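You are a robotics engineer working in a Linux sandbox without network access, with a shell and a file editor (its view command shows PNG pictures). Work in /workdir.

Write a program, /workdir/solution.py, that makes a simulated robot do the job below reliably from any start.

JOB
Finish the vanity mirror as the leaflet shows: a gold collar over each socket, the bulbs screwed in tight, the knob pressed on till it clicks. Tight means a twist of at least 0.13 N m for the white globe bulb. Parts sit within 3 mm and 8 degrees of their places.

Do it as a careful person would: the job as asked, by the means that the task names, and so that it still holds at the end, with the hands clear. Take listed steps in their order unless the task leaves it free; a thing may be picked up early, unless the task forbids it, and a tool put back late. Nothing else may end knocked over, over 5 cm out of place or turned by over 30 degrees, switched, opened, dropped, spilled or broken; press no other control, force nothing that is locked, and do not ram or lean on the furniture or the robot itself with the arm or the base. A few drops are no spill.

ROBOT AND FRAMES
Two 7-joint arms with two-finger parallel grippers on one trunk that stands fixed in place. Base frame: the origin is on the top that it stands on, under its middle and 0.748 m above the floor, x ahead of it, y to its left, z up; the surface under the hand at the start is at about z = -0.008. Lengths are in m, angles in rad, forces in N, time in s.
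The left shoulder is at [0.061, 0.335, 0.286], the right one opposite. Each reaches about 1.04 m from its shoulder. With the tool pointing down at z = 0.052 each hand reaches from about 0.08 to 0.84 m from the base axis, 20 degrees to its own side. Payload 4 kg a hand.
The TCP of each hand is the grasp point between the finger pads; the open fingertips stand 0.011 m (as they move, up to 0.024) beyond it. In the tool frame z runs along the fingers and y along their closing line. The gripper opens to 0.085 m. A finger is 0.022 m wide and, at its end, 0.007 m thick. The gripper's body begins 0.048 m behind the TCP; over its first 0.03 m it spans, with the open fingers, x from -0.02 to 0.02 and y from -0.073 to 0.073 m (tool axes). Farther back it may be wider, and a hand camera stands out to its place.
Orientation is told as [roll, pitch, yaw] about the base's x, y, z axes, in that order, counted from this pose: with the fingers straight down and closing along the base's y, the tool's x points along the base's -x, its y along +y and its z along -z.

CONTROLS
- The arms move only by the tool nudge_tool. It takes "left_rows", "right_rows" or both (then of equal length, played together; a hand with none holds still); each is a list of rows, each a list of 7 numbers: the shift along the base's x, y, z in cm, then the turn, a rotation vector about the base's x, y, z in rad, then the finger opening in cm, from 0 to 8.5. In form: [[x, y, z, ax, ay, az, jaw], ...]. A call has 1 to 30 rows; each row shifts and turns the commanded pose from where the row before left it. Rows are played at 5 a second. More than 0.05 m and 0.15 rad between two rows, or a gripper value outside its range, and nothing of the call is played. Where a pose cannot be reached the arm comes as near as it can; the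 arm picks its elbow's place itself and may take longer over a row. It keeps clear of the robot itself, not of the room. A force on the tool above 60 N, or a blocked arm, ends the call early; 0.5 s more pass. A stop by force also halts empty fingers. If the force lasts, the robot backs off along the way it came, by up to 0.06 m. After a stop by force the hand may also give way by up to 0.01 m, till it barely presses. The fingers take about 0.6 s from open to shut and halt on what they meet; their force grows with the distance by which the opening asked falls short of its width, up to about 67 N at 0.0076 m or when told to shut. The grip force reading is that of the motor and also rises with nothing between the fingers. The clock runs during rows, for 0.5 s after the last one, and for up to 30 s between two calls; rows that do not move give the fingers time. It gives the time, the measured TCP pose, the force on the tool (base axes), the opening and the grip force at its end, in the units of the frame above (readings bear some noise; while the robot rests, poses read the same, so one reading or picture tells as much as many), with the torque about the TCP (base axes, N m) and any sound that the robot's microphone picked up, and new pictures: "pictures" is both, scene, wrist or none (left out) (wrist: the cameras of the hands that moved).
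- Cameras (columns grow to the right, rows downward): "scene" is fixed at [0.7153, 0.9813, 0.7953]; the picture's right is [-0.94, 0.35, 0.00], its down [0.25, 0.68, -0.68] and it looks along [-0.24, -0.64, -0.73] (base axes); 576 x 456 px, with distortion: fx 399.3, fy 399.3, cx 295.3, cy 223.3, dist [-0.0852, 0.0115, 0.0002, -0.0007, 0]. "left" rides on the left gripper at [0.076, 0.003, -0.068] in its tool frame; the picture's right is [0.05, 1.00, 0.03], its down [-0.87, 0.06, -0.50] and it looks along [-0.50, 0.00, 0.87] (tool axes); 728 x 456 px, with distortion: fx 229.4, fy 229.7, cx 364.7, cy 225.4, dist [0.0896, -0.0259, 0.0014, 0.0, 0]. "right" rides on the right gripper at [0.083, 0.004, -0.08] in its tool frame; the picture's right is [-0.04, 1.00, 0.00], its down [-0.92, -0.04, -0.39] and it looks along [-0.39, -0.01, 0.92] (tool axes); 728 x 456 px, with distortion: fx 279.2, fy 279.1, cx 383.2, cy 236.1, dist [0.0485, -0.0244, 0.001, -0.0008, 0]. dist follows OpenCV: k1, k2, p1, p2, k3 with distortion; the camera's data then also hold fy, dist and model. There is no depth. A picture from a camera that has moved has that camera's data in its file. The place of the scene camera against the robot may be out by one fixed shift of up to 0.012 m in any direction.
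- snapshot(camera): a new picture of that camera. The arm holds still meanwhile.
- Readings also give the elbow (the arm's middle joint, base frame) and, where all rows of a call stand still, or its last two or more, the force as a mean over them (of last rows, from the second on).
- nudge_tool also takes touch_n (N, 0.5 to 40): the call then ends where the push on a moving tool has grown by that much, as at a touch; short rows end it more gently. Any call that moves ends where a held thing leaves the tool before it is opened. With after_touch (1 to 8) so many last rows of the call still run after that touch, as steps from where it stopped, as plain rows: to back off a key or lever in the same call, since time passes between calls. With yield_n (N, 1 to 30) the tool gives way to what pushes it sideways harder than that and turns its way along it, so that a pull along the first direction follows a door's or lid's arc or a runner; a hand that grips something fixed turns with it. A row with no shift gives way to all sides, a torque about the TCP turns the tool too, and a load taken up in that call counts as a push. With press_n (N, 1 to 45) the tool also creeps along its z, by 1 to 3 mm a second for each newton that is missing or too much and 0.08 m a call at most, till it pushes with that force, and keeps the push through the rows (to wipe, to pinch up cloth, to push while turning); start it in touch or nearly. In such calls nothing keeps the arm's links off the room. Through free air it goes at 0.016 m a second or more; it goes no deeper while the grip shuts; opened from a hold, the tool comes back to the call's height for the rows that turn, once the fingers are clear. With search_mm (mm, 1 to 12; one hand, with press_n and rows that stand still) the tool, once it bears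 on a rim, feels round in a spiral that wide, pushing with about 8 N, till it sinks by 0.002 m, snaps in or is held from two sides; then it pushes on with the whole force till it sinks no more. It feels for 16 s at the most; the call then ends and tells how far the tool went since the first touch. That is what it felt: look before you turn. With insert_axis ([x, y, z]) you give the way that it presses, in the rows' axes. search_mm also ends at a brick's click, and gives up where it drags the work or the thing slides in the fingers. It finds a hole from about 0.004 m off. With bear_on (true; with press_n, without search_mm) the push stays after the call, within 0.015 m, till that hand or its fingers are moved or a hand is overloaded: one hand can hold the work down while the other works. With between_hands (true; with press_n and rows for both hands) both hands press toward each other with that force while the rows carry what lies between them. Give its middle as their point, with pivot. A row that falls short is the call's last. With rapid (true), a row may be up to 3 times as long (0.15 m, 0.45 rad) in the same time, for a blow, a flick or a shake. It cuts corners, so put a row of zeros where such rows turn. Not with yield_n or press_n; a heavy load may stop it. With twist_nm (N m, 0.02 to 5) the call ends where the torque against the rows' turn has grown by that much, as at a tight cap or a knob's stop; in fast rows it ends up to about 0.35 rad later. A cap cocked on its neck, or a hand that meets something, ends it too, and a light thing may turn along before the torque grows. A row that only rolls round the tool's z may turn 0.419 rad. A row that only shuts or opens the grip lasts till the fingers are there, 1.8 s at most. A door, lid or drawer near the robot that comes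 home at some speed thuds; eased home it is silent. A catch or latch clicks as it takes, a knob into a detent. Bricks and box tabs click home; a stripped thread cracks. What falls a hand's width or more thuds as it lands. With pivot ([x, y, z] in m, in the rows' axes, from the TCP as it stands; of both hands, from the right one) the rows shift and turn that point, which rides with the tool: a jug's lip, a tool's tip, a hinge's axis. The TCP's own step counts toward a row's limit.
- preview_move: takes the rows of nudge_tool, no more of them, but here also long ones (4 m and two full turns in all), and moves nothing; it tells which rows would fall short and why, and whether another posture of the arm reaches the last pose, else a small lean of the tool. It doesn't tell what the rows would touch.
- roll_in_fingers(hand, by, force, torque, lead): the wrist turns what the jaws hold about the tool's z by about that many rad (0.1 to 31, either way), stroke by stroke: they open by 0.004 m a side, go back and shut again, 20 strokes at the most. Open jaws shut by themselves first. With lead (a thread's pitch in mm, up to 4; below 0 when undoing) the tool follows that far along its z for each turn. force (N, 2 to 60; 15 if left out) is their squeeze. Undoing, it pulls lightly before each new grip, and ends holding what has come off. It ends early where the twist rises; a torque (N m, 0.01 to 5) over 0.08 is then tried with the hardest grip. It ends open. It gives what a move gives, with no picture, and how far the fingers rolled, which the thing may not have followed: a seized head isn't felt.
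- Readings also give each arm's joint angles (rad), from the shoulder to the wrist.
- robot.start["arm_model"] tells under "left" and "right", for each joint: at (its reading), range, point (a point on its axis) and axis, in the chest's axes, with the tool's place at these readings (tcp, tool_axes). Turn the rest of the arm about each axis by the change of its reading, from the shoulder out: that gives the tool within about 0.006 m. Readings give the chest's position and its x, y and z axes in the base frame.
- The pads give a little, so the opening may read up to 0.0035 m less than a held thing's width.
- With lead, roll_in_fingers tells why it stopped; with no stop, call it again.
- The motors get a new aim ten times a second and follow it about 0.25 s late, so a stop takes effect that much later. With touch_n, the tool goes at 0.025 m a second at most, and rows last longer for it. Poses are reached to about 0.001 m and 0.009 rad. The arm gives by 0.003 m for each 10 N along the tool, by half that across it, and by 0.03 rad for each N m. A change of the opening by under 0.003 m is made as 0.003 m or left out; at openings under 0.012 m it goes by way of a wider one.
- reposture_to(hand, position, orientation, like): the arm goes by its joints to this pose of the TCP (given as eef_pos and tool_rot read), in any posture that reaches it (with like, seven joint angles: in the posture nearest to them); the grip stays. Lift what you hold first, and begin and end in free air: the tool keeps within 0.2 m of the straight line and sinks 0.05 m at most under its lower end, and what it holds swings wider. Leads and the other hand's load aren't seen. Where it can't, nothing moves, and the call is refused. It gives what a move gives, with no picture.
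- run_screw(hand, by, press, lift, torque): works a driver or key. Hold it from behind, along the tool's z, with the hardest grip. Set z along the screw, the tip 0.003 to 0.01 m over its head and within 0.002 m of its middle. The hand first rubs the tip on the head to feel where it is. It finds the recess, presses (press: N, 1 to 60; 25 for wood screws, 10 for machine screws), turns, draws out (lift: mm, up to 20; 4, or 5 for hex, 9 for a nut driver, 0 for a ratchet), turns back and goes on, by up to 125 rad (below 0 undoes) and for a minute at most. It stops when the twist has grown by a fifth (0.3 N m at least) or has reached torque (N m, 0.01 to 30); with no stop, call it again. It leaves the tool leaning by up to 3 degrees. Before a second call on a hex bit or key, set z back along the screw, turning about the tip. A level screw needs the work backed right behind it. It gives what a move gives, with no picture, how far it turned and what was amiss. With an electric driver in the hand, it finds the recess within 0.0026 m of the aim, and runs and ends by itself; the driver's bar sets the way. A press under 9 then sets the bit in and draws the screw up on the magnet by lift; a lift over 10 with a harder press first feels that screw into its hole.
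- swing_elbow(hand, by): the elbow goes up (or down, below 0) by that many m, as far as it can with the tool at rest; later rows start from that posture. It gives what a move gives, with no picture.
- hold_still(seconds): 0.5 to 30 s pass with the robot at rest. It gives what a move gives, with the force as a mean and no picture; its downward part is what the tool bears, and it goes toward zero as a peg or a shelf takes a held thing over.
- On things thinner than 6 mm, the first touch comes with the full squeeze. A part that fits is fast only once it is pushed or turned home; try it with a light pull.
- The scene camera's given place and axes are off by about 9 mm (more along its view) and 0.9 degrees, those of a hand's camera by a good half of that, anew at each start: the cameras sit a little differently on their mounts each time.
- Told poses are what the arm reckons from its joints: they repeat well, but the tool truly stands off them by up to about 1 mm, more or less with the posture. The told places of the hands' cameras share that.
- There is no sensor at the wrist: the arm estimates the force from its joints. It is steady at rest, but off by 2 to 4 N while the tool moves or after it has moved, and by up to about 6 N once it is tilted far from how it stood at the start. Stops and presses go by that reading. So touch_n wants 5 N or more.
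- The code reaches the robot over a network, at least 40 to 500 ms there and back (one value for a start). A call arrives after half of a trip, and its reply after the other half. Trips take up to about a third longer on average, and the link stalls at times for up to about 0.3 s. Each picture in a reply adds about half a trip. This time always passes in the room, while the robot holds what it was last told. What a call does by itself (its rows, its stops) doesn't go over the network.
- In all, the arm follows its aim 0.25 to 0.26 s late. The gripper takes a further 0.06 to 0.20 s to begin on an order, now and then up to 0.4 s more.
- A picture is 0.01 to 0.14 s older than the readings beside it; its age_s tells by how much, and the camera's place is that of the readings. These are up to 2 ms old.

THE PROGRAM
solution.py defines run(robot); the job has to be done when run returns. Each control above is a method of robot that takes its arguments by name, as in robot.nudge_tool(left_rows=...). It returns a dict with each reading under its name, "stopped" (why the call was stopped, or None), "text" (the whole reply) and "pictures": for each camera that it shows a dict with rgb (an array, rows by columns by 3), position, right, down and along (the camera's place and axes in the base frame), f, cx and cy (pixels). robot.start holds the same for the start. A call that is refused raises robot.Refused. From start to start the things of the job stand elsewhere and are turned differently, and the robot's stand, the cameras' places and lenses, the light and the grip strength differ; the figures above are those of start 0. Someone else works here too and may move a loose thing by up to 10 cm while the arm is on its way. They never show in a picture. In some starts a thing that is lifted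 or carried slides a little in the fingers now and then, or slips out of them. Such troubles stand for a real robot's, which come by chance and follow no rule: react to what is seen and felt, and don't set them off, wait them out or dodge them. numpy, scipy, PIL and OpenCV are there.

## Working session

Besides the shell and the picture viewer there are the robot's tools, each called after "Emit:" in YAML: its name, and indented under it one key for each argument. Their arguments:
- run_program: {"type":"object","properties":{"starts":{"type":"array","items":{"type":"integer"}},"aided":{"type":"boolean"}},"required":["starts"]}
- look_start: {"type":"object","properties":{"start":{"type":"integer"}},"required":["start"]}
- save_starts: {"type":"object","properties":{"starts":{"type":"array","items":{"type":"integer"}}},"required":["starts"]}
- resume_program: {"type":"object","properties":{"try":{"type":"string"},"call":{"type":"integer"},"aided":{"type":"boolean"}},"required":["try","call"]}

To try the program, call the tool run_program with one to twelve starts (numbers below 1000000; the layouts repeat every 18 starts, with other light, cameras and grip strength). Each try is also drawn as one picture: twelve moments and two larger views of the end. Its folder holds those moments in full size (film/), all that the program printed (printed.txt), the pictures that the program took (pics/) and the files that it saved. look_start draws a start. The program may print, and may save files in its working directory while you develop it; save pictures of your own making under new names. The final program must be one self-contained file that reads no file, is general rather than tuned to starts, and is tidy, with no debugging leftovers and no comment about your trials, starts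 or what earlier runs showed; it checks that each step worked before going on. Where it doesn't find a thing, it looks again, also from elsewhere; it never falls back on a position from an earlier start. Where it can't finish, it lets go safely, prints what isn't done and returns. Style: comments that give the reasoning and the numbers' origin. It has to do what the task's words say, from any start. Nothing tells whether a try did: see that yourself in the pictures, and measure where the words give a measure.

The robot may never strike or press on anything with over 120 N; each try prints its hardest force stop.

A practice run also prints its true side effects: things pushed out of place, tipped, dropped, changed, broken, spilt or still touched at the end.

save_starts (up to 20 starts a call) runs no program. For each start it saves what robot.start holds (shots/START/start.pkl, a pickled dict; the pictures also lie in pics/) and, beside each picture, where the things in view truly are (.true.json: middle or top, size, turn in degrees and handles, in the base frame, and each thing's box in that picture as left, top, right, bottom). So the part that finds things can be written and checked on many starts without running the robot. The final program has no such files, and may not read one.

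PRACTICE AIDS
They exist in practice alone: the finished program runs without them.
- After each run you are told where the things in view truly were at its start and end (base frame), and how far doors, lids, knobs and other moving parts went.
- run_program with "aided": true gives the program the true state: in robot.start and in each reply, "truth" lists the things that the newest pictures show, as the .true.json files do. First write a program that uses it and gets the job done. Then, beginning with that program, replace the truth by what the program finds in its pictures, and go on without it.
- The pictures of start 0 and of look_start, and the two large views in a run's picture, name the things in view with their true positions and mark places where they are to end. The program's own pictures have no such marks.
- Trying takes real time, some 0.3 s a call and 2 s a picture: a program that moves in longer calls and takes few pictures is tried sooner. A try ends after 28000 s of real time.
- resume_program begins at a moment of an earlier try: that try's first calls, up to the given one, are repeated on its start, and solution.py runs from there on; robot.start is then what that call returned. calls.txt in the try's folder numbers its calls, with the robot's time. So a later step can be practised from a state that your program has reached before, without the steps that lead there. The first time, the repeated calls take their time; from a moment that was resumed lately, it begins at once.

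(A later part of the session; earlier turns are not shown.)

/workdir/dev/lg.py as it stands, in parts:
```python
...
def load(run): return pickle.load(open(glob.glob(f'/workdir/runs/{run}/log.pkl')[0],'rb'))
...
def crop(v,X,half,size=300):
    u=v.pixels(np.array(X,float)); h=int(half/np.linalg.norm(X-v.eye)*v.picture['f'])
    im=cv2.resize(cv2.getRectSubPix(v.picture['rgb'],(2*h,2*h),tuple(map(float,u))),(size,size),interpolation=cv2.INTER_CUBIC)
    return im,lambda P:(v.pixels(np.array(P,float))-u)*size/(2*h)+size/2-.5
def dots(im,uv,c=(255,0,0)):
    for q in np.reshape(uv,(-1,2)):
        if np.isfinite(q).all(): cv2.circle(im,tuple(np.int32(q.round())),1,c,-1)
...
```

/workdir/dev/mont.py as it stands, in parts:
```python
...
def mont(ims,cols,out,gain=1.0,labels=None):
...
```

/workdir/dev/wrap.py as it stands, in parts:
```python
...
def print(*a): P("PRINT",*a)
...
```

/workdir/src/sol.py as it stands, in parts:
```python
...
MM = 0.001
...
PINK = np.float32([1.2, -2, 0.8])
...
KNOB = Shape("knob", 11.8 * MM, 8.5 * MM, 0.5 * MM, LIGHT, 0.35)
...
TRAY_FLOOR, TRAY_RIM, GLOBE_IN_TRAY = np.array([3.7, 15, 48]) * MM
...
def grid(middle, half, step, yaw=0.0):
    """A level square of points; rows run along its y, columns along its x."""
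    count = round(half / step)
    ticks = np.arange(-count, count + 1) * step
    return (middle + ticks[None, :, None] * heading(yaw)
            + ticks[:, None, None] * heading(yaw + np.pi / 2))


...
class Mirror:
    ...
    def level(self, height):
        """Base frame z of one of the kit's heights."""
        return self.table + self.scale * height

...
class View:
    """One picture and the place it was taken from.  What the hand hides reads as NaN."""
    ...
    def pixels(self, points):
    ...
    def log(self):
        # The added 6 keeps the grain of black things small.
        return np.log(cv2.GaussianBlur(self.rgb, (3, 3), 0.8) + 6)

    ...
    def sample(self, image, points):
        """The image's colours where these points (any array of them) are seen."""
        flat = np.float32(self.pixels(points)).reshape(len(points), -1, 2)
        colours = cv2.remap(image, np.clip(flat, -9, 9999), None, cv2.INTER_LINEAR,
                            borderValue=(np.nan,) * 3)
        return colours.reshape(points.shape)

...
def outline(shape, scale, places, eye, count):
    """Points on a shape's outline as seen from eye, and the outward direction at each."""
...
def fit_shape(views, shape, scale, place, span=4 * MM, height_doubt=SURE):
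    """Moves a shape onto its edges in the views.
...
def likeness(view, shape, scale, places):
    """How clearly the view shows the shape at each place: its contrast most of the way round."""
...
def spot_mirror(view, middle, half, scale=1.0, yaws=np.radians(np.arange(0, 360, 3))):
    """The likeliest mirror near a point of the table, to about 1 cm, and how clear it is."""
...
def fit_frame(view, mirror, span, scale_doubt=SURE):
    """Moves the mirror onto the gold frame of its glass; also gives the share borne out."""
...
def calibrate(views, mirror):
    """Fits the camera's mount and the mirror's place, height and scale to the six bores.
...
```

Emit:
run_program:
  starts: [200,201,202,203,204,205,206,207,208,209]

```text
start 200: the program ran to its end; ended at 1259 s after 542 calls; force stops 0; side effects: none; picture: runs/028_start200/film.png
truly, at the start (base frame, m): pink vanity mirror middle [0.538, 0.468, 0.022], turned -133.0 degrees; gold bulb collar middle [0.595, 0.751, 0.011], turned 81.0 degrees; gold bulb collar middle [0.659, 0.712, 0.011], turned -93.0 degrees; gold bulb collar middle [0.723, 0.647, 0.011], turned -41.0 degrees; gold bulb collar middle [0.556, 0.7, 0.011], turned 103.0 degrees; gold bulb collar middle [0.61, 0.646, 0.011], turned 122.0 degrees; gold bulb collar middle [0.685, 0.604, 0.011], turned 121.0 degrees; white globe bulb middle [0.28, 0.416, 0.036], turned 127.0 degrees; white globe bulb middle [0.342, 0.366, 0.036], turned -130.0 degrees; white globe bulb middle [0.405, 0.315, 0.036], turned 28.0 degrees; white globe bulb middle [0.238, 0.365, 0.036], turned -40.0 degrees; white globe bulb middle [0.3, 0.314, 0.036], turned -128.0 degrees; white globe bulb middle [0.363, 0.263, 0.036], turned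 -49.0 degrees; black dimmer knob middle [0.527, 0.753, 0.011], turned -62.0 degrees; purple pyjama t-shirt middle [0.272, 0.08, 0.029], its own corners (two of the hem, then the upper outer ends) [[0.306, -0.027, 0.005], [0.168, 0.05, 0.005], [0.219, 0.047, 0.018], [0.35, 0.057, 0.004]], the middle of its top edge [0.223, 0.141, 0.004], 22% lying open; white laundry basket middle [0.26, 0.064, 0.029], turned -38.0 degrees
truly, at the end (base frame, m): pink vanity mirror middle [0.542, 0.469, 0.022], turned -133.0 degrees; gold bulb collar middle [0.535, 0.335, 0.035], turned 111.0 degrees; gold bulb collar middle [0.472, 0.394, 0.035], turned -93.0 degrees; gold bulb collar middle [0.55, 0.603, 0.035], turned 88.0 degrees; gold bulb collar middle [0.409, 0.453, 0.035], turned -147.0 degrees; gold bulb collar middle [0.675, 0.486, 0.035], turned 107.0 degrees; gold bulb collar middle [0.612, 0.545, 0.035], turned 120.0 degrees; white globe bulb middle [0.409, 0.452, 0.061], turned 106.0 degrees; white globe bulb middle [0.613, 0.545, 0.061], turned 19.0 degrees; white globe bulb middle [0.55, 0.603, 0.061], turned 177.0 degrees; white globe bulb middle [0.535, 0.335, 0.061], turned -121.0 degrees; white globe bulb middle [0.472, 0.394, 0.061], turned -34.0 degrees; white globe bulb middle [0.675, 0.486, 0.061], turned -65.0 degrees; black dimmer knob middle [0.474, 0.532, 0.038], turned 133.0 degrees; vanity mirror leaflet middle [0.708, 0.271, 0.122], turned -127.0 degrees; grey bulb tray middle [0.321, 0.34, 0.01], turned -129.0 degrees

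start 201: the program ran to its end; ended at 1052 s after 476 calls; force stops 0; side effects: none; picture: runs/028_start201/film.png
truly, at the start (base frame, m): pink vanity mirror middle [0.573, 0.483, 0.015], turned -125.0 degrees; gold bulb collar middle [0.625, 0.763, 0.005], turned 13.0 degrees; gold bulb collar middle [0.676, 0.707, 0.005], turned -17.0 degrees; gold bulb collar middle [0.728, 0.701, 0.005], turned -167.0 degrees; gold bulb collar middle [0.587, 0.702, 0.005], turned -3.0 degrees; gold bulb collar middle [0.647, 0.665, 0.005], turned 74.0 degrees; gold bulb collar middle [0.708, 0.643, 0.005], turned -20.0 degrees; white globe bulb middle [0.39, 0.392, 0.028], turned -145.0 degrees; white globe bulb middle [0.44, 0.336, 0.028], turned -134.0 degrees; white globe bulb middle [0.49, 0.28, 0.028], turned -27.0 degrees; white globe bulb middle [0.344, 0.35, 0.028], turned 165.0 degrees; white globe bulb middle [0.394, 0.295, 0.028], turned -134.0 degrees; white globe bulb middle [0.444, 0.239, 0.028], turned -17.0 degrees; black dimmer knob middle [0.546, 0.734, 0.005], turned -157.0 degrees; purple pyjama t-shirt middle [0.309, 0.092, 0.024], its own corners (two of the hem, then the upper outer ends) [[0.344, -0.014, -0.001], [0.206, 0.064, 0.0], [0.257, 0.061, 0.013], [0.388, 0.07, -0.001]], the middle of its top edge [0.262, 0.155, -0.001], 21% lying open; white laundry basket middle [0.298, 0.078, 0.026], turned -39.0 degrees
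truly, at the end (base frame, m): pink vanity mirror middle [0.582, 0.487, 0.015], turned -127.0 degrees; gold bulb collar middle [0.525, 0.411, 0.027], turned 5.0 degrees; gold bulb collar middle [0.588, 0.363, 0.027], turned 10.0 degrees; gold bulb collar middle [0.576, 0.611, 0.027], turned 64.0 degrees; gold bulb collar middle [0.461, 0.459, 0.027], turned 114.0 degrees; gold bulb collar middle [0.64, 0.563, 0.027], turned 56.0 degrees; gold bulb collar middle [0.703, 0.516, 0.027], turned -78.0 degrees; white globe bulb middle [0.703, 0.515, 0.051], turned 6.0 degrees; white globe bulb middle [0.525, 0.411, 0.051], turned 88.0 degrees; white globe bulb middle [0.577, 0.611, 0.051], turned -126.0 degrees; white globe bulb middle [0.588, 0.363, 0.051], turned 178.0 degrees; white globe bulb middle [0.461, 0.459, 0.051], turned 18.0 degrees; white globe bulb middle [0.64, 0.563, 0.051], turned -56.0 degrees; black dimmer knob middle [0.514, 0.539, 0.03], turned 50.0 degrees; vanity mirror leaflet middle [0.777, 0.303, 0.13], turned -124.0 degrees; grey bulb tray middle [0.417, 0.315, 0.004], turned -138.0 degrees
Setback: the collar is not where it was seen.

start 202: the program ran to its end; ended at 1242 s after 472 calls; force stops 0; side effects: none; picture: runs/028_start202/film.png
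truly, at the start (base frame, m): pink vanity mirror middle [0.494, 0.484, 0.015], turned -40.0 degrees; gold bulb collar middle [0.652, 0.704, 0.003], turned -40.0 degrees; gold bulb collar middle [0.667, 0.647, 0.003], turned 162.0 degrees; gold bulb collar middle [0.723, 0.619, 0.003], turned 82.0 degrees; gold bulb collar middle [0.569, 0.675, 0.003], turned 78.0 degrees; gold bulb collar middle [0.627, 0.609, 0.003], turned -53.0 degrees; gold bulb collar middle [0.696, 0.554, 0.003], turned -38.0 degrees; white globe bulb middle [0.348, 0.367, 0.029], turned 79.0 degrees; white globe bulb middle [0.407, 0.309, 0.029], turned 149.0 degrees; white globe bulb middle [0.467, 0.25, 0.029], turned 160.0 degrees; white globe bulb middle [0.3, 0.318, 0.029], turned 9.0 degrees; white globe bulb middle [0.359, 0.26, 0.029], turned -34.0 degrees; white globe bulb middle [0.419, 0.202, 0.029], turned 44.0 degrees; black dimmer knob middle [0.571, 0.727, 0.004], turned 14.0 degrees; purple pyjama t-shirt middle [0.268, 0.061, 0.021], its own corners (two of the hem, then the upper outer ends) [[0.3, -0.045, -0.003], [0.164, 0.035, -0.003], [0.215, 0.031, 0.01], [0.347, 0.037, -0.004]], the middle of its top edge [0.222, 0.125, -0.004], 22% lying open; white laundry basket middle [0.256, 0.047, 0.019], turned -40.0 degrees
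truly, at the end (base frame, m): pink vanity mirror middle [0.499, 0.485, 0.015], turned -40.0 degrees; gold bulb collar middle [0.476, 0.621, 0.029], turned -164.0 degrees; gold bulb collar middle [0.524, 0.349, 0.029], turned -28.0 degrees; gold bulb collar middle [0.361, 0.486, 0.029], turned 12.0 degrees; gold bulb collar middle [0.58, 0.418, 0.029], turned 163.0 degrees; gold bulb collar middle [0.419, 0.554, 0.029], turned -128.0 degrees; gold bulb collar middle [0.637, 0.485, 0.029], turned 83.0 degrees; white globe bulb middle [0.475, 0.621, 0.054], turned -3.0 degrees; white globe bulb middle [0.418, 0.554, 0.054], turned -123.0 degrees; white globe bulb middle [0.362, 0.486, 0.054], turned 173.0 degrees; white globe bulb middle [0.637, 0.484, 0.054], turned 137.0 degrees; white globe bulb middle [0.58, 0.417, 0.054], turned -81.0 degrees; white globe bulb middle [0.523, 0.35, 0.054], turned 147.0 degrees; black dimmer knob middle [0.438, 0.412, 0.031], turned -96.0 degrees; blue collar tray middle [0.636, 0.664, -0.002], turned -134.0 degrees; vanity mirror leaflet middle [0.74, 0.22, 0.129], turned -126.0 degrees

start 203: the program ran to its end; ended at 1261 s after 548 calls; force stops 0; side effects: none; picture: runs/028_start203/film.png
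truly, at the start (base frame, m): pink vanity mirror middle [0.596, 0.449, 0.014], turned -136.0 degrees; gold bulb collar middle [0.696, 0.702, 0.003], turned -84.0 degrees; gold bulb collar middle [0.753, 0.663, 0.003], turned 134.0 degrees; gold bulb collar middle [0.804, 0.572, 0.003], turned 93.0 degrees; gold bulb collar middle [0.655, 0.668, 0.003], turned 42.0 degrees; gold bulb collar middle [0.728, 0.605, 0.003], turned 15.0 degrees; gold bulb collar middle [0.746, 0.547, 0.003], turned -142.0 degrees; white globe bulb middle [0.393, 0.377, 0.027], turned 37.0 degrees; white globe bulb middle [0.434, 0.31, 0.027], turned -168.0 degrees; white globe bulb middle [0.476, 0.243, 0.027], turned 117.0 degrees; white globe bulb middle [0.338, 0.342, 0.027], turned 150.0 degrees; white globe bulb middle [0.379, 0.276, 0.027], turned -23.0 degrees; white globe bulb middle [0.421, 0.209, 0.027], turned 32.0 degrees; black dimmer knob middle [0.636, 0.721, 0.003], turned -176.0 degrees; purple pyjama t-shirt middle [0.3, 0.081, 0.021], its own corners (two of the hem, then the upper outer ends) [[0.323, -0.028, -0.003], [0.194, 0.064, -0.003], [0.244, 0.056, 0.01], [0.376, 0.05, -0.004]], the middle of its top edge [0.259, 0.148, -0.003], 21% lying open; white laundry basket middle [0.287, 0.068, 0.022], turned -45.0 degrees
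truly, at the end (base frame, m): pink vanity mirror middle [0.606, 0.455, 0.014], turned -136.0 degrees; gold bulb collar middle [0.534, 0.386, 0.027], turned -55.0 degrees; gold bulb collar middle [0.678, 0.525, 0.027], turned -21.0 degrees; gold bulb collar middle [0.592, 0.326, 0.027], turned -163.0 degrees; gold bulb collar middle [0.736, 0.465, 0.027], turned 171.0 degrees; gold bulb collar middle [0.476, 0.446, 0.027], turned -65.0 degrees; gold bulb collar middle [0.62, 0.585, 0.027], turned 87.0 degrees; white globe bulb middle [0.677, 0.525, 0.051], turned -68.0 degrees; white globe bulb middle [0.736, 0.465, 0.051], turned -153.0 degrees; white globe bulb middle [0.619, 0.585, 0.051], turned -59.0 degrees; white globe bulb middle [0.592, 0.326, 0.051], turned 84.0 degrees; white globe bulb middle [0.534, 0.385, 0.051], turned 121.0 degrees; white globe bulb middle [0.475, 0.445, 0.051], turned 72.0 degrees; black dimmer knob middle [0.542, 0.52, 0.029], turned 63.0 degrees; grey bulb tray middle [0.406, 0.293, 0.002], turned -148.0 degrees; vanity mirror leaflet middle [0.845, 0.276, 0.127], turned -134.0 degrees

start 204: the program ran to its end; ended at 1361 s after 531 calls; force stops 0; side effects: none; picture: runs/028_start204/film.png
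truly, at the start (base frame, m): pink vanity mirror middle [0.52, 0.417, 0.016], turned -132.0 degrees; gold bulb collar middle [0.687, 0.645, 0.005], turned -108.0 degrees; gold bulb collar middle [0.712, 0.598, 0.005], turned 174.0 degrees; gold bulb collar middle [0.763, 0.567, 0.005], turned 38.0 degrees; gold bulb collar middle [0.651, 0.607, 0.005], turned -87.0 degrees; gold bulb collar middle [0.684, 0.547, 0.005], turned -144.0 degrees; gold bulb collar middle [0.713, 0.504, 0.005], turned 9.0 degrees; white globe bulb middle [0.308, 0.332, 0.03], turned 57.0 degrees; white globe bulb middle [0.374, 0.283, 0.03], turned -112.0 degrees; white globe bulb middle [0.439, 0.233, 0.03], turned -176.0 degrees; white globe bulb middle [0.268, 0.278, 0.03], turned -88.0 degrees; white globe bulb middle [0.333, 0.229, 0.03], turned 120.0 degrees; white globe bulb middle [0.398, 0.18, 0.03], turned -98.0 degrees; black dimmer knob middle [0.608, 0.648, 0.006], turned -39.0 degrees; blue collar tray middle [0.685, 0.598, -0.001], turned -138.0 degrees; purple pyjama t-shirt middle [0.258, 0.046, 0.023], its own corners (two of the hem, then the upper outer ends) [[0.283, -0.063, -0.002], [0.152, 0.026, -0.002], [0.203, 0.019, 0.012], [0.334, 0.017, -0.002]], the middle of its top edge [0.215, 0.112, -0.002], 21% lying open
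truly, at the end (base frame, m): pink vanity mirror middle [0.526, 0.418, 0.016], turned -131.0 degrees; gold bulb collar middle [0.522, 0.282, 0.03], turned -73.0 degrees; gold bulb collar middle [0.595, 0.497, 0.03], turned 59.0 degrees; gold bulb collar middle [0.66, 0.439, 0.03], turned 168.0 degrees; gold bulb collar middle [0.457, 0.34, 0.03], turned -46.0 degrees; gold bulb collar middle [0.392, 0.396, 0.03], turned 165.0 degrees; gold bulb collar middle [0.529, 0.553, 0.03], turned -115.0 degrees; white globe bulb middle [0.392, 0.397, 0.055], turned -106.0 degrees; white globe bulb middle [0.594, 0.497, 0.055], turned -130.0 degrees; white globe bulb middle [0.529, 0.554, 0.055], turned 171.0 degrees; white globe bulb middle [0.522, 0.283, 0.055], turned 43.0 degrees; white globe bulb middle [0.457, 0.34, 0.055], turned 52.0 degrees; white globe bulb middle [0.66, 0.439, 0.055], turned 89.0 degrees; black dimmer knob middle [0.455, 0.48, 0.033], turned -155.0 degrees; vanity mirror leaflet middle [0.688, 0.146, 0.117], turned -140.0 degrees; grey bulb tray middle [0.353, 0.256, 0.004], turned -127.0 degrees

start 205: the program ran to its end; ended at 1078 s after 488 calls; force stops 0; side effects: none; picture: runs/028_start205/film.png
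truly, at the start (base frame, m): pink vanity mirror middle [0.546, 0.488, 0.012], turned -124.0 degrees; gold bulb collar middle [0.604, 0.754, 0.002], turned 126.0 degrees; gold bulb collar middle [0.652, 0.714, 0.002], turned 89.0 degrees; gold bulb collar middle [0.735, 0.661, 0.002], turned 51.0 degrees; gold bulb collar middle [0.582, 0.707, 0.002], turned -129.0 degrees; gold bulb collar middle [0.62, 0.655, 0.002], turned 109.0 degrees; gold bulb collar middle [0.679, 0.633, 0.002], turned 57.0 degrees; white globe bulb middle [0.369, 0.35, 0.025], turned 32.0 degrees; white globe bulb middle [0.433, 0.309, 0.025], turned -162.0 degrees; white globe bulb middle [0.497, 0.269, 0.025], turned -8.0 degrees; white globe bulb middle [0.336, 0.297, 0.025], turned 150.0 degrees; white globe bulb middle [0.4, 0.257, 0.025], turned 7.0 degrees; white globe bulb middle [0.463, 0.217, 0.025], turned 58.0 degrees; black dimmer knob middle [0.553, 0.738, 0.002], turned -5.0 degrees; purple pyjama t-shirt middle [0.297, 0.067, 0.021], its own corners (two of the hem, then the upper outer ends) [[0.333, -0.039, -0.004], [0.194, 0.037, -0.004], [0.245, 0.035, 0.009], [0.376, 0.045, -0.004]], the middle of its top edge [0.249, 0.129, -0.004], 22% lying open; white laundry basket middle [0.286, 0.052, 0.023], turned -38.0 degrees
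truly, at the end (base frame, m): pink vanity mirror middle [0.555, 0.493, 0.012], turned -126.0 degrees; gold bulb collar middle [0.498, 0.415, 0.024], turned -75.0 degrees; gold bulb collar middle [0.563, 0.369, 0.024], turned 129.0 degrees; gold bulb collar middle [0.546, 0.617, 0.024], turned -176.0 degrees; gold bulb collar middle [0.434, 0.462, 0.024], turned -21.0 degrees; gold bulb collar middle [0.611, 0.57, 0.024], turned -67.0 degrees; gold bulb collar middle [0.676, 0.524, 0.024], turned 20.0 degrees; white globe bulb middle [0.499, 0.415, 0.048], turned -21.0 degrees; white globe bulb middle [0.611, 0.571, 0.048], turned -115.0 degrees; white globe bulb middle [0.546, 0.617, 0.048], turned -43.0 degrees; white globe bulb middle [0.434, 0.462, 0.048], turned 3.0 degrees; white globe bulb middle [0.676, 0.524, 0.048], turned -152.0 degrees; white globe bulb middle [0.563, 0.368, 0.048], turned 150.0 degrees; black dimmer knob middle [0.484, 0.543, 0.027], turned -127.0 degrees; grey bulb tray middle [0.417, 0.283, 0.001], turned -122.0 degrees; purple pyjama t-shirt middle [0.297, 0.067, 0.021], its own corners (two of the hem, then the upper outer ends) [[0.333, -0.039, -0.004], [0.194, 0.037, -0.004], [0.245, 0.035, 0.009], [0.376, 0.045, -0.004]], the middle of its top edge [0.249, 0.129, -0.004], 22% lying open
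Setback: the collar is not where it was seen.

start 206: the program ran to its end; ended at 1143 s after 479 calls; force stops 0; side effects: none; picture: runs/028_start206/film.png
truly, at the start (base frame, m): pink vanity mirror middle [0.562, 0.433, 0.018], turned -136.0 degrees; gold bulb collar middle [0.646, 0.688, 0.007], turned -152.0 degrees; gold bulb collar middle [0.71, 0.645, 0.007], turned 138.0 degrees; gold bulb collar middle [0.752, 0.596, 0.007], turned 133.0 degrees; gold bulb collar middle [0.623, 0.645, 0.007], turned 52.0 degrees; gold bulb collar middle [0.653, 0.603, 0.007], turned -43.0 degrees; gold bulb collar middle [0.704, 0.578, 0.007], turned 39.0 degrees; white globe bulb middle [0.32, 0.411, 0.032], turned -138.0 degrees; white globe bulb middle [0.378, 0.353, 0.032], turned -24.0 degrees; white globe bulb middle [0.435, 0.295, 0.032], turned 116.0 degrees; white globe bulb middle [0.272, 0.363, 0.032], turned 92.0 degrees; white globe bulb middle [0.33, 0.305, 0.032], turned -14.0 degrees; white globe bulb middle [0.388, 0.247, 0.032], turned -156.0 degrees; black dimmer knob middle [0.556, 0.733, 0.007], turned 163.0 degrees; blue collar tray middle [0.654, 0.655, 0.001], turned -130.0 degrees; grey bulb tray middle [0.354, 0.329, 0.006], turned -135.0 degrees
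truly, at the end (base frame, m): pink vanity mirror middle [0.566, 0.436, 0.018], turned -137.0 degrees; gold bulb collar middle [0.641, 0.507, 0.031], turned 162.0 degrees; gold bulb collar middle [0.43, 0.427, 0.031], turned 72.0 degrees; gold bulb collar middle [0.582, 0.57, 0.031], turned -118.0 degrees; gold bulb collar middle [0.49, 0.364, 0.031], turned 63.0 degrees; gold bulb collar middle [0.551, 0.301, 0.031], turned -4.0 degrees; gold bulb collar middle [0.701, 0.444, 0.031], turned -172.0 degrees; white globe bulb middle [0.43, 0.427, 0.057], turned 33.0 degrees; white globe bulb middle [0.642, 0.507, 0.057], turned -49.0 degrees; white globe bulb middle [0.582, 0.57, 0.057], turned 75.0 degrees; white globe bulb middle [0.55, 0.301, 0.057], turned 178.0 degrees; white globe bulb middle [0.49, 0.364, 0.057], turned -89.0 degrees; white globe bulb middle [0.701, 0.444, 0.057], turned 10.0 degrees; black dimmer knob middle [0.501, 0.504, 0.034], turned 163.0 degrees; vanity mirror leaflet middle [0.742, 0.253, 0.132], turned -134.0 degrees; grey bulb tray middle [0.354, 0.329, 0.006], turned -135.0 degrees
Setback: the collar had to be drawn out of a corner first.
Setback: the knob is not where it was seen.

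start 207: the program ran to its end; ended at 1162 s after 512 calls; force stops 0; side effects: none; picture: runs/028_start207/film.png
truly, at the start (base frame, m): pink vanity mirror middle [0.571, 0.443, 0.023], turned 143.0 degrees; gold bulb collar middle [0.642, 0.717, 0.011], turned -112.0 degrees; gold bulb collar middle [0.696, 0.693, 0.011], turned 166.0 degrees; gold bulb collar middle [0.768, 0.633, 0.011], turned -135.0 degrees; gold bulb collar middle [0.632, 0.664, 0.011], turned 19.0 degrees; gold bulb collar middle [0.674, 0.622, 0.011], turned -147.0 degrees; gold bulb collar middle [0.726, 0.601, 0.011], turned -167.0 degrees; white globe bulb middle [0.345, 0.387, 0.038], turned 131.0 degrees; white globe bulb middle [0.41, 0.333, 0.038], turned 98.0 degrees; white globe bulb middle [0.475, 0.278, 0.038], turned -144.0 degrees; white globe bulb middle [0.3, 0.334, 0.038], turned -28.0 degrees; white globe bulb middle [0.365, 0.279, 0.038], turned 0.0 degrees; white globe bulb middle [0.43, 0.224, 0.038], turned 89.0 degrees; black dimmer knob middle [0.57, 0.714, 0.012], turned -149.0 degrees; purple pyjama t-shirt middle [0.297, 0.067, 0.029], its own corners (two of the hem, then the upper outer ends) [[0.331, -0.039, 0.005], [0.194, 0.04, 0.005], [0.244, 0.036, 0.018], [0.376, 0.044, 0.004]], the middle of its top edge [0.25, 0.13, 0.004], 22% lying open; white laundry basket middle [0.286, 0.053, 0.03], turned -39.0 degrees
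truly, at the end (base frame, m): pink vanity mirror middle [0.577, 0.448, 0.023], turned 144.0 degrees; gold bulb collar middle [0.49, 0.513, 0.037], turned -162.0 degrees; gold bulb collar middle [0.435, 0.44, 0.037], turned 132.0 degrees; gold bulb collar middle [0.718, 0.455, 0.037], turned 95.0 degrees; gold bulb collar middle [0.664, 0.383, 0.037], turned -106.0 degrees; gold bulb collar middle [0.61, 0.31, 0.037], turned -97.0 degrees; gold bulb collar middle [0.544, 0.585, 0.037], turned 48.0 degrees; white globe bulb middle [0.543, 0.585, 0.064], turned 144.0 degrees; white globe bulb middle [0.664, 0.383, 0.064], turned 105.0 degrees; white globe bulb middle [0.718, 0.456, 0.064], turned 79.0 degrees; white globe bulb middle [0.49, 0.512, 0.064], turned 130.0 degrees; white globe bulb middle [0.436, 0.439, 0.064], turned -37.0 degrees; white globe bulb middle [0.611, 0.31, 0.064], turned -83.0 degrees; black dimmer knob middle [0.635, 0.526, 0.04], turned 82.0 degrees; grey bulb tray middle [0.388, 0.306, 0.011], turned -130.0 degrees; purple pyjama t-shirt middle [0.297, 0.067, 0.029], its own corners (two of the hem, then the upper outer ends) [[0.331, -0.039, 0.005], [0.194, 0.04, 0.005], [0.244, 0.036, 0.018], [0.376, 0.044, 0.004]], the middle of its top edge [0.25, 0.13, 0.004], 22% lying open

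start 208: the program ran to its end; ended at 1238 s after 555 calls; force stops 0; side effects: none; picture: runs/028_start208/film.png
truly, at the start (base frame, m): pink vanity mirror middle [0.49, 0.477, 0.014], turned -123.0 degrees; gold bulb collar middle [0.67, 0.668, 0.003], turned -141.0 degrees; gold bulb collar middle [0.731, 0.649, 0.003], turned -86.0 degrees; gold bulb collar middle [0.771, 0.61, 0.003], turned -83.0 degrees; gold bulb collar middle [0.629, 0.636, 0.003], turned 56.0 degrees; gold bulb collar middle [0.693, 0.603, 0.003], turned -50.0 degrees; gold bulb collar middle [0.749, 0.535, 0.003], turned 25.0 degrees; white globe bulb middle [0.372, 0.314, 0.028], turned 129.0 degrees; white globe bulb middle [0.428, 0.254, 0.028], turned 38.0 degrees; white globe bulb middle [0.484, 0.194, 0.028], turned 0.0 degrees; white globe bulb middle [0.323, 0.267, 0.028], turned 121.0 degrees; white globe bulb middle [0.379, 0.208, 0.028], turned -39.0 degrees; white globe bulb middle [0.435, 0.148, 0.028], turned -12.0 degrees; black dimmer knob middle [0.617, 0.707, 0.003], turned -133.0 degrees; purple pyjama t-shirt middle [0.256, 0.069, 0.021], its own corners (two of the hem, then the upper outer ends) [[0.286, -0.038, -0.004], [0.151, 0.045, -0.004], [0.202, 0.04, 0.009], [0.334, 0.044, -0.004]], the middle of its top edge [0.21, 0.133, -0.004], 21% lying open; white laundry basket middle [0.244, 0.055, 0.02], turned -41.0 degrees
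truly, at the end (base frame, m): pink vanity mirror middle [0.494, 0.48, 0.014], turned -126.0 degrees; gold bulb collar middle [0.484, 0.616, 0.028], turned 56.0 degrees; gold bulb collar middle [0.363, 0.446, 0.028], turned -128.0 degrees; gold bulb collar middle [0.626, 0.513, 0.028], turned 29.0 degrees; gold bulb collar middle [0.433, 0.395, 0.028], turned -141.0 degrees; gold bulb collar middle [0.556, 0.564, 0.028], turned -91.0 degrees; gold bulb collar middle [0.503, 0.345, 0.028], turned 63.0 degrees; white globe bulb middle [0.626, 0.513, 0.053], turned 13.0 degrees; white globe bulb middle [0.555, 0.564, 0.053], turned 106.0 degrees; white globe bulb middle [0.485, 0.615, 0.053], turned 52.0 degrees; white globe bulb middle [0.503, 0.344, 0.053], turned -100.0 degrees; white globe bulb middle [0.363, 0.446, 0.053], turned -150.0 degrees; white globe bulb middle [0.433, 0.395, 0.053], turned -23.0 degrees; black dimmer knob middle [0.418, 0.535, 0.03], turned 105.0 degrees; grey bulb tray middle [0.403, 0.231, 0.002], turned -137.0 degrees; vanity mirror leaflet middle [0.784, 0.276, 0.115], turned -136.0 degrees
Setback: the collar had to be drawn out of a corner first.

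start 209: the program ran to its end; ended at 1111 s after 470 calls; force stops 0; side effects: none; picture: runs/028_start209/film.png
truly, at the start (base frame, m): pink vanity mirror middle [0.554, 0.426, 0.02], turned -132.0 degrees; gold bulb collar middle [0.567, 0.713, 0.01], turned -86.0 degrees; gold bulb collar middle [0.659, 0.665, 0.01], turned 153.0 degrees; gold bulb collar middle [0.704, 0.633, 0.01], turned 70.0 degrees; gold bulb collar middle [0.536, 0.658, 0.01], turned -8.0 degrees; gold bulb collar middle [0.614, 0.632, 0.01], turned 14.0 degrees; gold bulb collar middle [0.656, 0.601, 0.01], turned 134.0 degrees; white globe bulb middle [0.299, 0.352, 0.033], turned 17.0 degrees; white globe bulb middle [0.366, 0.321, 0.033], turned 28.0 degrees; white globe bulb middle [0.434, 0.29, 0.033], turned -30.0 degrees; white globe bulb middle [0.274, 0.297, 0.033], turned -76.0 degrees; white globe bulb middle [0.341, 0.266, 0.033], turned -74.0 degrees; white globe bulb middle [0.408, 0.234, 0.033], turned -54.0 degrees; black dimmer knob middle [0.525, 0.714, 0.011], turned 29.0 degrees; blue collar tray middle [0.595, 0.673, 0.006], turned -122.0 degrees; purple pyjama t-shirt middle [0.253, 0.083, 0.029], its own corners (two of the hem, then the upper outer ends) [[0.284, -0.024, 0.005], [0.149, 0.058, 0.005], [0.2, 0.053, 0.018], [0.331, 0.058, 0.004]], the middle of its top edge [0.208, 0.147, 0.004], 21% lying open
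truly, at the end (base frame, m): pink vanity mirror middle [0.565, 0.426, 0.02], turned -137.0 degrees; gold bulb collar middle [0.58, 0.548, 0.032], turned 53.0 degrees; gold bulb collar middle [0.687, 0.433, 0.032], turned 88.0 degrees; gold bulb collar middle [0.549, 0.304, 0.032], turned 100.0 degrees; gold bulb collar middle [0.442, 0.42, 0.032], turned 99.0 degrees; gold bulb collar middle [0.496, 0.362, 0.032], turned 49.0 degrees; gold bulb collar middle [0.634, 0.49, 0.032], turned -13.0 degrees; white globe bulb middle [0.688, 0.433, 0.055], turned 95.0 degrees; white globe bulb middle [0.634, 0.49, 0.055], turned -75.0 degrees; white globe bulb middle [0.581, 0.548, 0.055], turned -128.0 degrees; white globe bulb middle [0.495, 0.362, 0.055], turned 100.0 degrees; white globe bulb middle [0.549, 0.305, 0.055], turned -99.0 degrees; white globe bulb middle [0.442, 0.42, 0.055], turned 29.0 degrees; black dimmer knob middle [0.507, 0.489, 0.035], turned -92.0 degrees; vanity mirror leaflet middle [0.762, 0.298, 0.136], turned -132.0 degrees; grey bulb tray middle [0.353, 0.293, 0.009], turned -115.0 degrees
Setback: the collar is not where it was seen.
```

```bash
cd /workdir; ls runs/028_start200 runs/028_start200/film; tail -n 16 runs/028_start200/calls.txt | cut -c1-260; for d in runs/028_*; do echo "$d: $(cat $d/printed.txt | tr '\n' '|' | cut -c1-300)"; done; f=$(ls runs/028_start200/pics/*.json | tail -1); cat $f | head -c 700
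```

```text
runs/028_start200:
calls.txt
film
film.png
pics
printed.txt
solution.py

runs/028_start200/film:
00_0s.png
01_37s.png
02_93s.png
03_134s.png
04_195s.png
05_281s.png
06_442s.png
07_616s.png
08_760s.png
09_888s.png
10_1093s.png
11_1259s.png
527 1226.9 s nudge_tool
528 1231.5 s nudge_tool
529 1233.0 s nudge_tool
530 1234.7 s nudge_tool
531 1235.8 s nudge_tool
532 1239.8 s nudge_tool
533 1243.8 s nudge_tool
534 1246.6 s nudge_tool
535 1248.5 s nudge_tool
536 1249.6 s nudge_tool
537 1250.7 s nudge_tool
538 1252.4 s nudge_tool
539 1254.1 s nudge_tool
540 1255.9 s nudge_tool
541 1257.7 s nudge_tool
542 1259.2 s nudge_tool
runs/028_start200: 
runs/028_start201: Setback: the collar is not where it was seen.|
runs/028_start202: 
runs/028_start203: 
runs/028_start204: 
runs/028_start205: Setback: the collar is not where it was seen.|
runs/028_start206: Setback: the collar had to be drawn out of a corner first.|Setback: the knob is not where it was seen.|
runs/028_start207: 
runs/028_start208: Setback: the collar had to be drawn out of a corner first.|
runs/028_start209: Setback: the collar is not where it was seen.|
{"position": [0.5285, 0.4203, 0.2142], "right": [0.9881, 0.1451, -0.0515], "down": [0.1536, -0.9043, 0.3985], "along": [0.0113, -0.4017, -0.9157], "f": 247.9, "cx": 371.1, "cy": 233.3, "fy": 248.3, "dist": [0.0878, -0.0292, 0.0015, -0.0004, 0], "model": "radial", "age_s": 0.015}
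```

View /workdir/runs/028_start206/film.png

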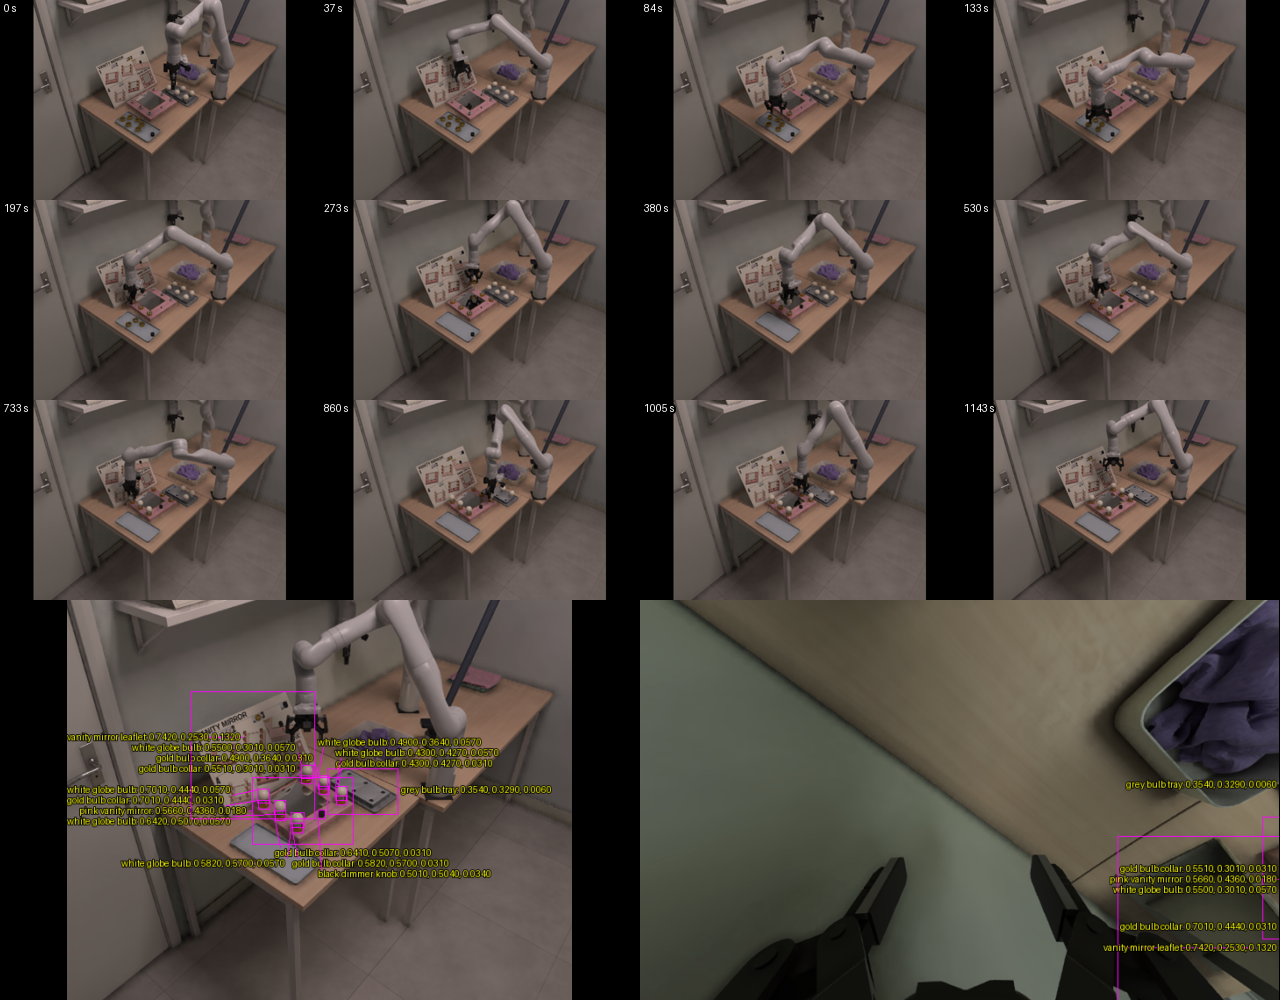

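```bash
cd /workdir/dev; cat > k3.py <<'E'
from lg import *
import json
from PIL import Image
ims=[];lab=[]
for d in sorted(glob.glob('/workdir/runs/'+sys.argv[1]+'*')):
    im=np.array(Image.open(sorted(glob.glob(d+'/film/*.png'))[-1]).convert('RGB'))
    lg=np.log(cv2.GaussianBlur(np.float32(im),(0,0),1)+6); p=(lg@PINK)*(lg[...,0]>lg[...,2])
    p=cv2.GaussianBlur(np.clip(p-np.median(p),0,.5),(0,0),16); y,x=np.unravel_index(p.argmax(),p.shape)
    c=cv2.resize(cv2.getRectSubPix(im,(180,180),(float(x),float(y)-12)),(380,380),interpolation=cv2.INTER_CUBIC)
    ims.append(np.clip(c*(225/np.percentile(c,98)),0,255).astype(np.uint8)); lab.append(d[-3:])
mont(ims,5,'/tmp/end.png',labels=lab)
E
python3 k3.py 028
cat > k4.py <<'E'
# top-down maps of the collar tray from the first overview and from every later survey
from lg import *
import json
from PIL import Image
def pic(f):
    j={k:(np.array(v) if isinstance(v,list) else v) for k,v in json.load(open(f)).items()}
    j['rgb']=np.array(Image.open(f[:-4]+'png').convert('RGB')); return j
ims=[];lab=[]
for s,z in ((201,.012),(205,.009),(206,.014),(209,.017)):
    F=sorted(glob.glob(f'/workdir/runs/028_start{s}/pics/*_left.json'))[1:]
    hi=[(int(f.split('/')[-1][:3]),f) for f in F if json.load(open(f))['position'][2]>0.33]
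    groups=[]
    for n,f in hi:
        if not groups or n-groups[-1][-1][0]>5: groups.append([])
        groups[-1].append((n,f))
    for g in [groups[0]]+groups[-1:]:
        P=np.float32(grid(np.array([.63,.66,z]),.19,.001)); c=P[190,190]
        v=min((View(pic(f)) for _,f in g),key=lambda v:np.linalg.norm(v.pixels(c)-[364,110]))
        im=np.nan_to_num(v.sample(v.rgb,P))[::-1]
        ims.append(np.clip(im*(225/np.percentile(im,98)),0,255).astype(np.uint8)); lab.append(f'{s} call {g[0][0]}')
mont(ims,4,'/tmp/mv.png',labels=lab)
E
python3 k4.py
```

```text
(no output)
```

View /tmp/end.png

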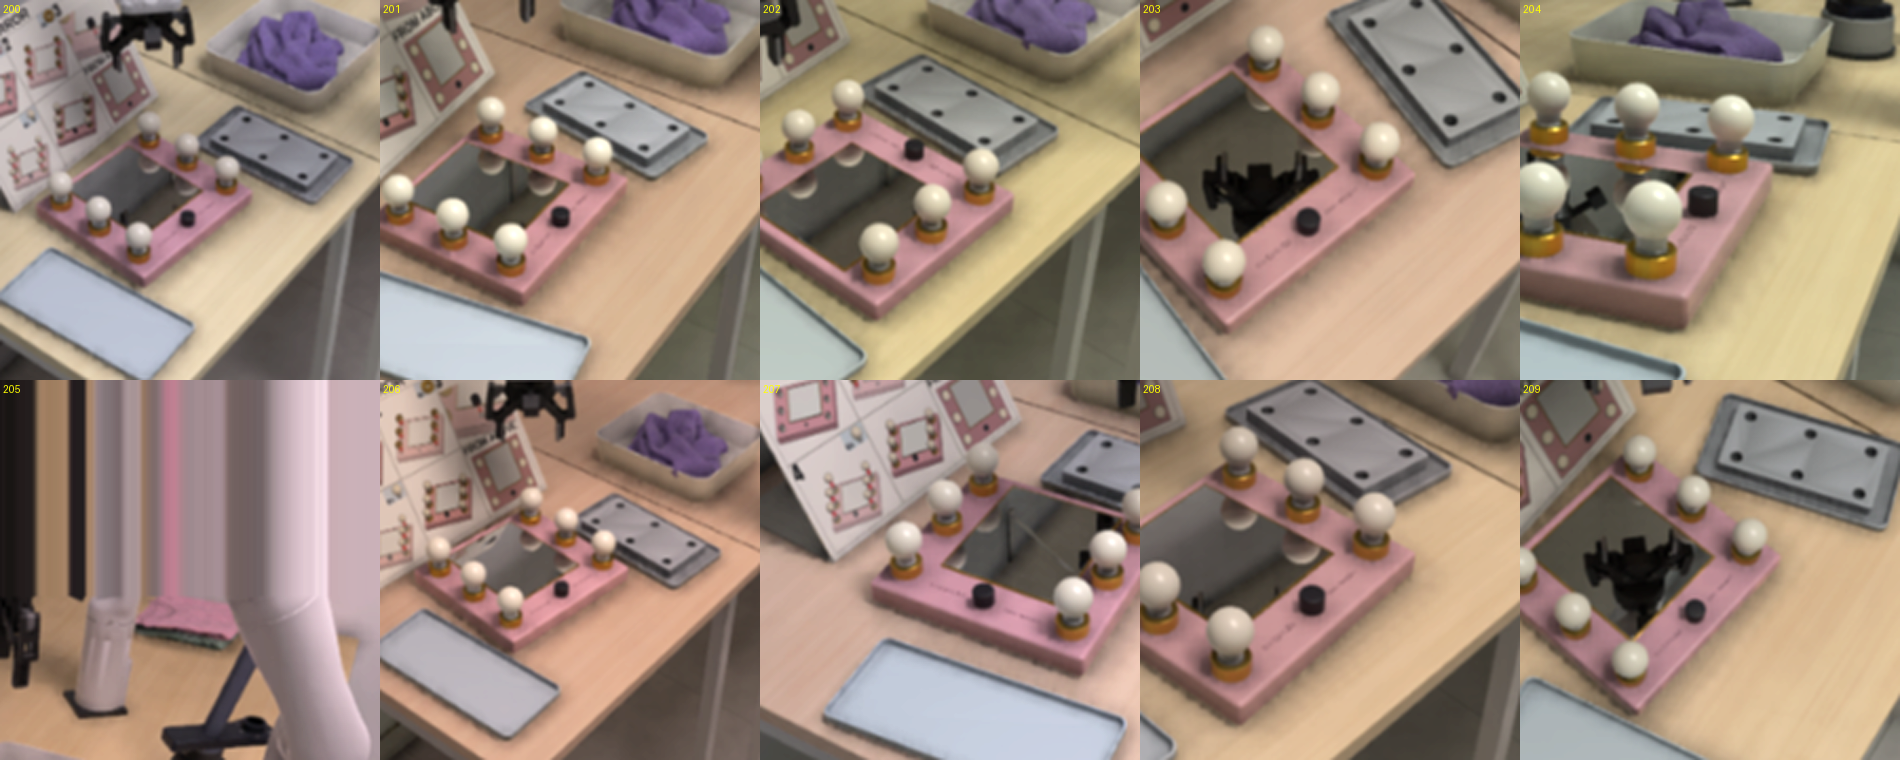

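View /tmp/mv.png

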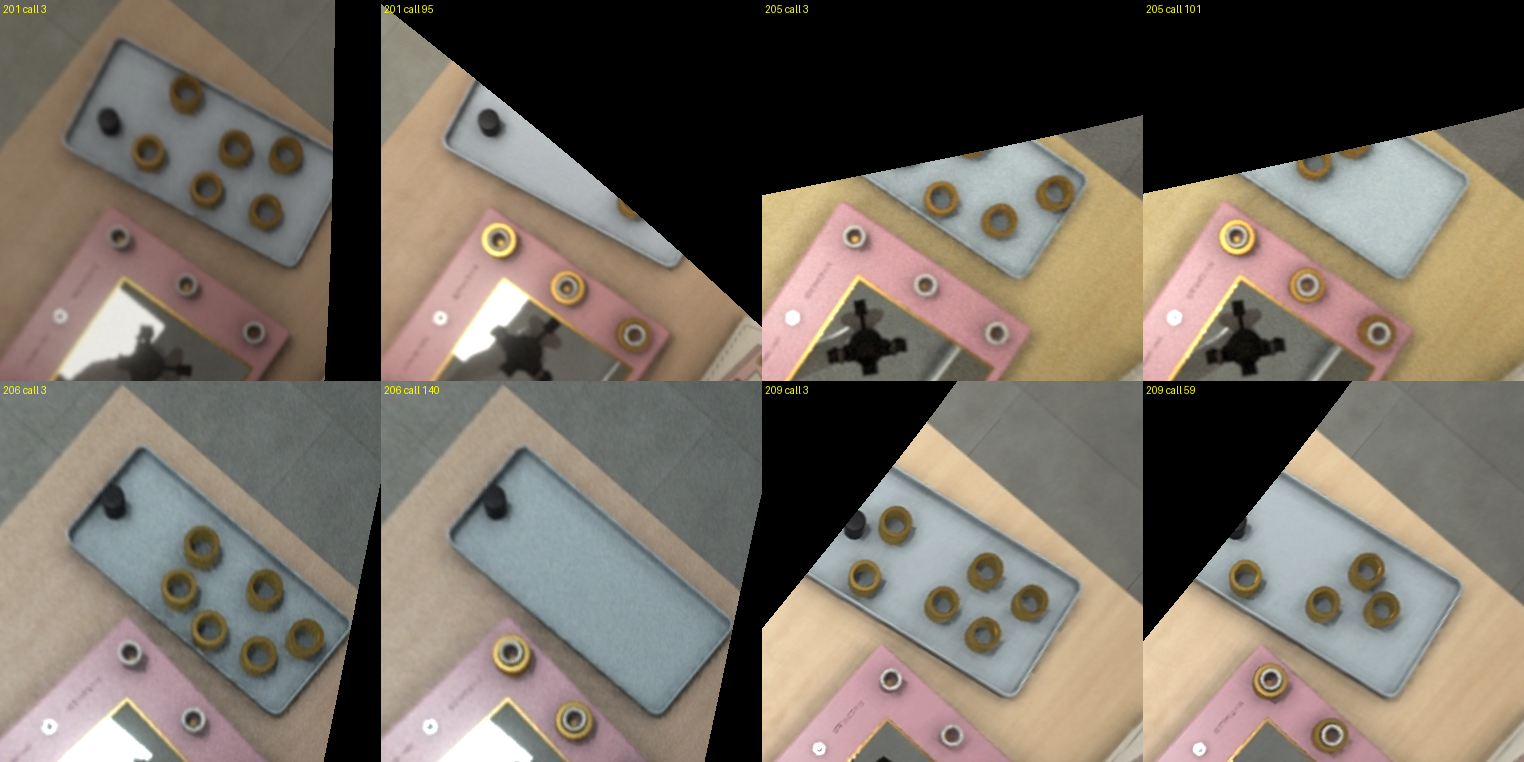

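```bash
cd /workdir/dev; cat > k5.py <<'E'
from lg import *
import json
from PIL import Image
def pic(f):
    j={k:(np.array(v) if isinstance(v,list) else v) for k,v in json.load(open(f)).items()}
    j['rgb']=np.array(Image.open(f[:-4]+'png').convert('RGB')); return j
def setup(run):
    F={int(f.split('/')[-1][:3]):f for f in sorted(glob.glob(f'/workdir/runs/{run}/pics/*_left.json'))}
    N=sorted(F)[1:13]; V=[View(pic(F[n])) for n in N]
    g,s,v=max(((*spot_mirror(v,np.array([.55,.45,-.008]),.25),v) for v in V[:6]),key=lambda x:x[1])
    g,_=fit_frame(v,g,16*MM,0.1)
    return (F,*calibrate(V,g))
if __name__=='__main__':
    F,m,mount=setup('028_start206'); print(m)
    ims=[];lab=[]
    K=np.array([.556,.733,m.level(TRAY_FLOOR+KNOB.half_height)])
    for n in [n for n in F if 132<=n<=156]:
        v=View(pic(F[n]),mount); d=np.linalg.norm(v.eye-K)
        if d>.3: continue
        p,sh=fit_shape([v],KNOB,m.scale,K); lk=np.nanmax(likeness(v,KNOB,m.scale,grid(K,.006,.002)))
        print(n,'dist %.2f'%d,(p-K)*1e3,'share %.2f like %.2f'%(sh,lk))
        im,f=crop(v,K,.04,380); im=np.clip(im*(225/np.percentile(im,98)),0,255).astype(np.uint8)
        dots(im,f(outline(KNOB,m.scale,p,v.eye,48)[0])); ims.append(im); lab.append(f'206 call {n}')
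    F,m,mount=setup('028_start201')
    for n in [n for n in F if n<95][-2:]:
        im=pic(F[n])['rgb'][:380,174:554]; ims.append(np.clip(im*(225/np.percentile(im,98)),0,255).astype(np.uint8)); lab.append(f'201 call {n}')
    mont(ims,4,'/tmp/mv.png',labels=lab)
E
python3 k5.py; ls ../runs/028_start205/film | tail -1
```

```text
Mirror(x=np.float64(0.5616988396619716), y=np.float64(0.4330490930286671), table=np.float64(-0.005443082935802282), yaw=np.float64(3.9124918026686397), scale=np.float64(1.0239107187053027))
136 dist 0.20 [ 0.  -0.3 -0. ] share 0.98 like 0.35
147 dist 0.20 [ 0.3  0.1 -0. ] share 0.83 like 0.31
148 dist 0.15 [-0.  -0.1  0. ] share 0.77 like 0.39
11_1078s.png
```

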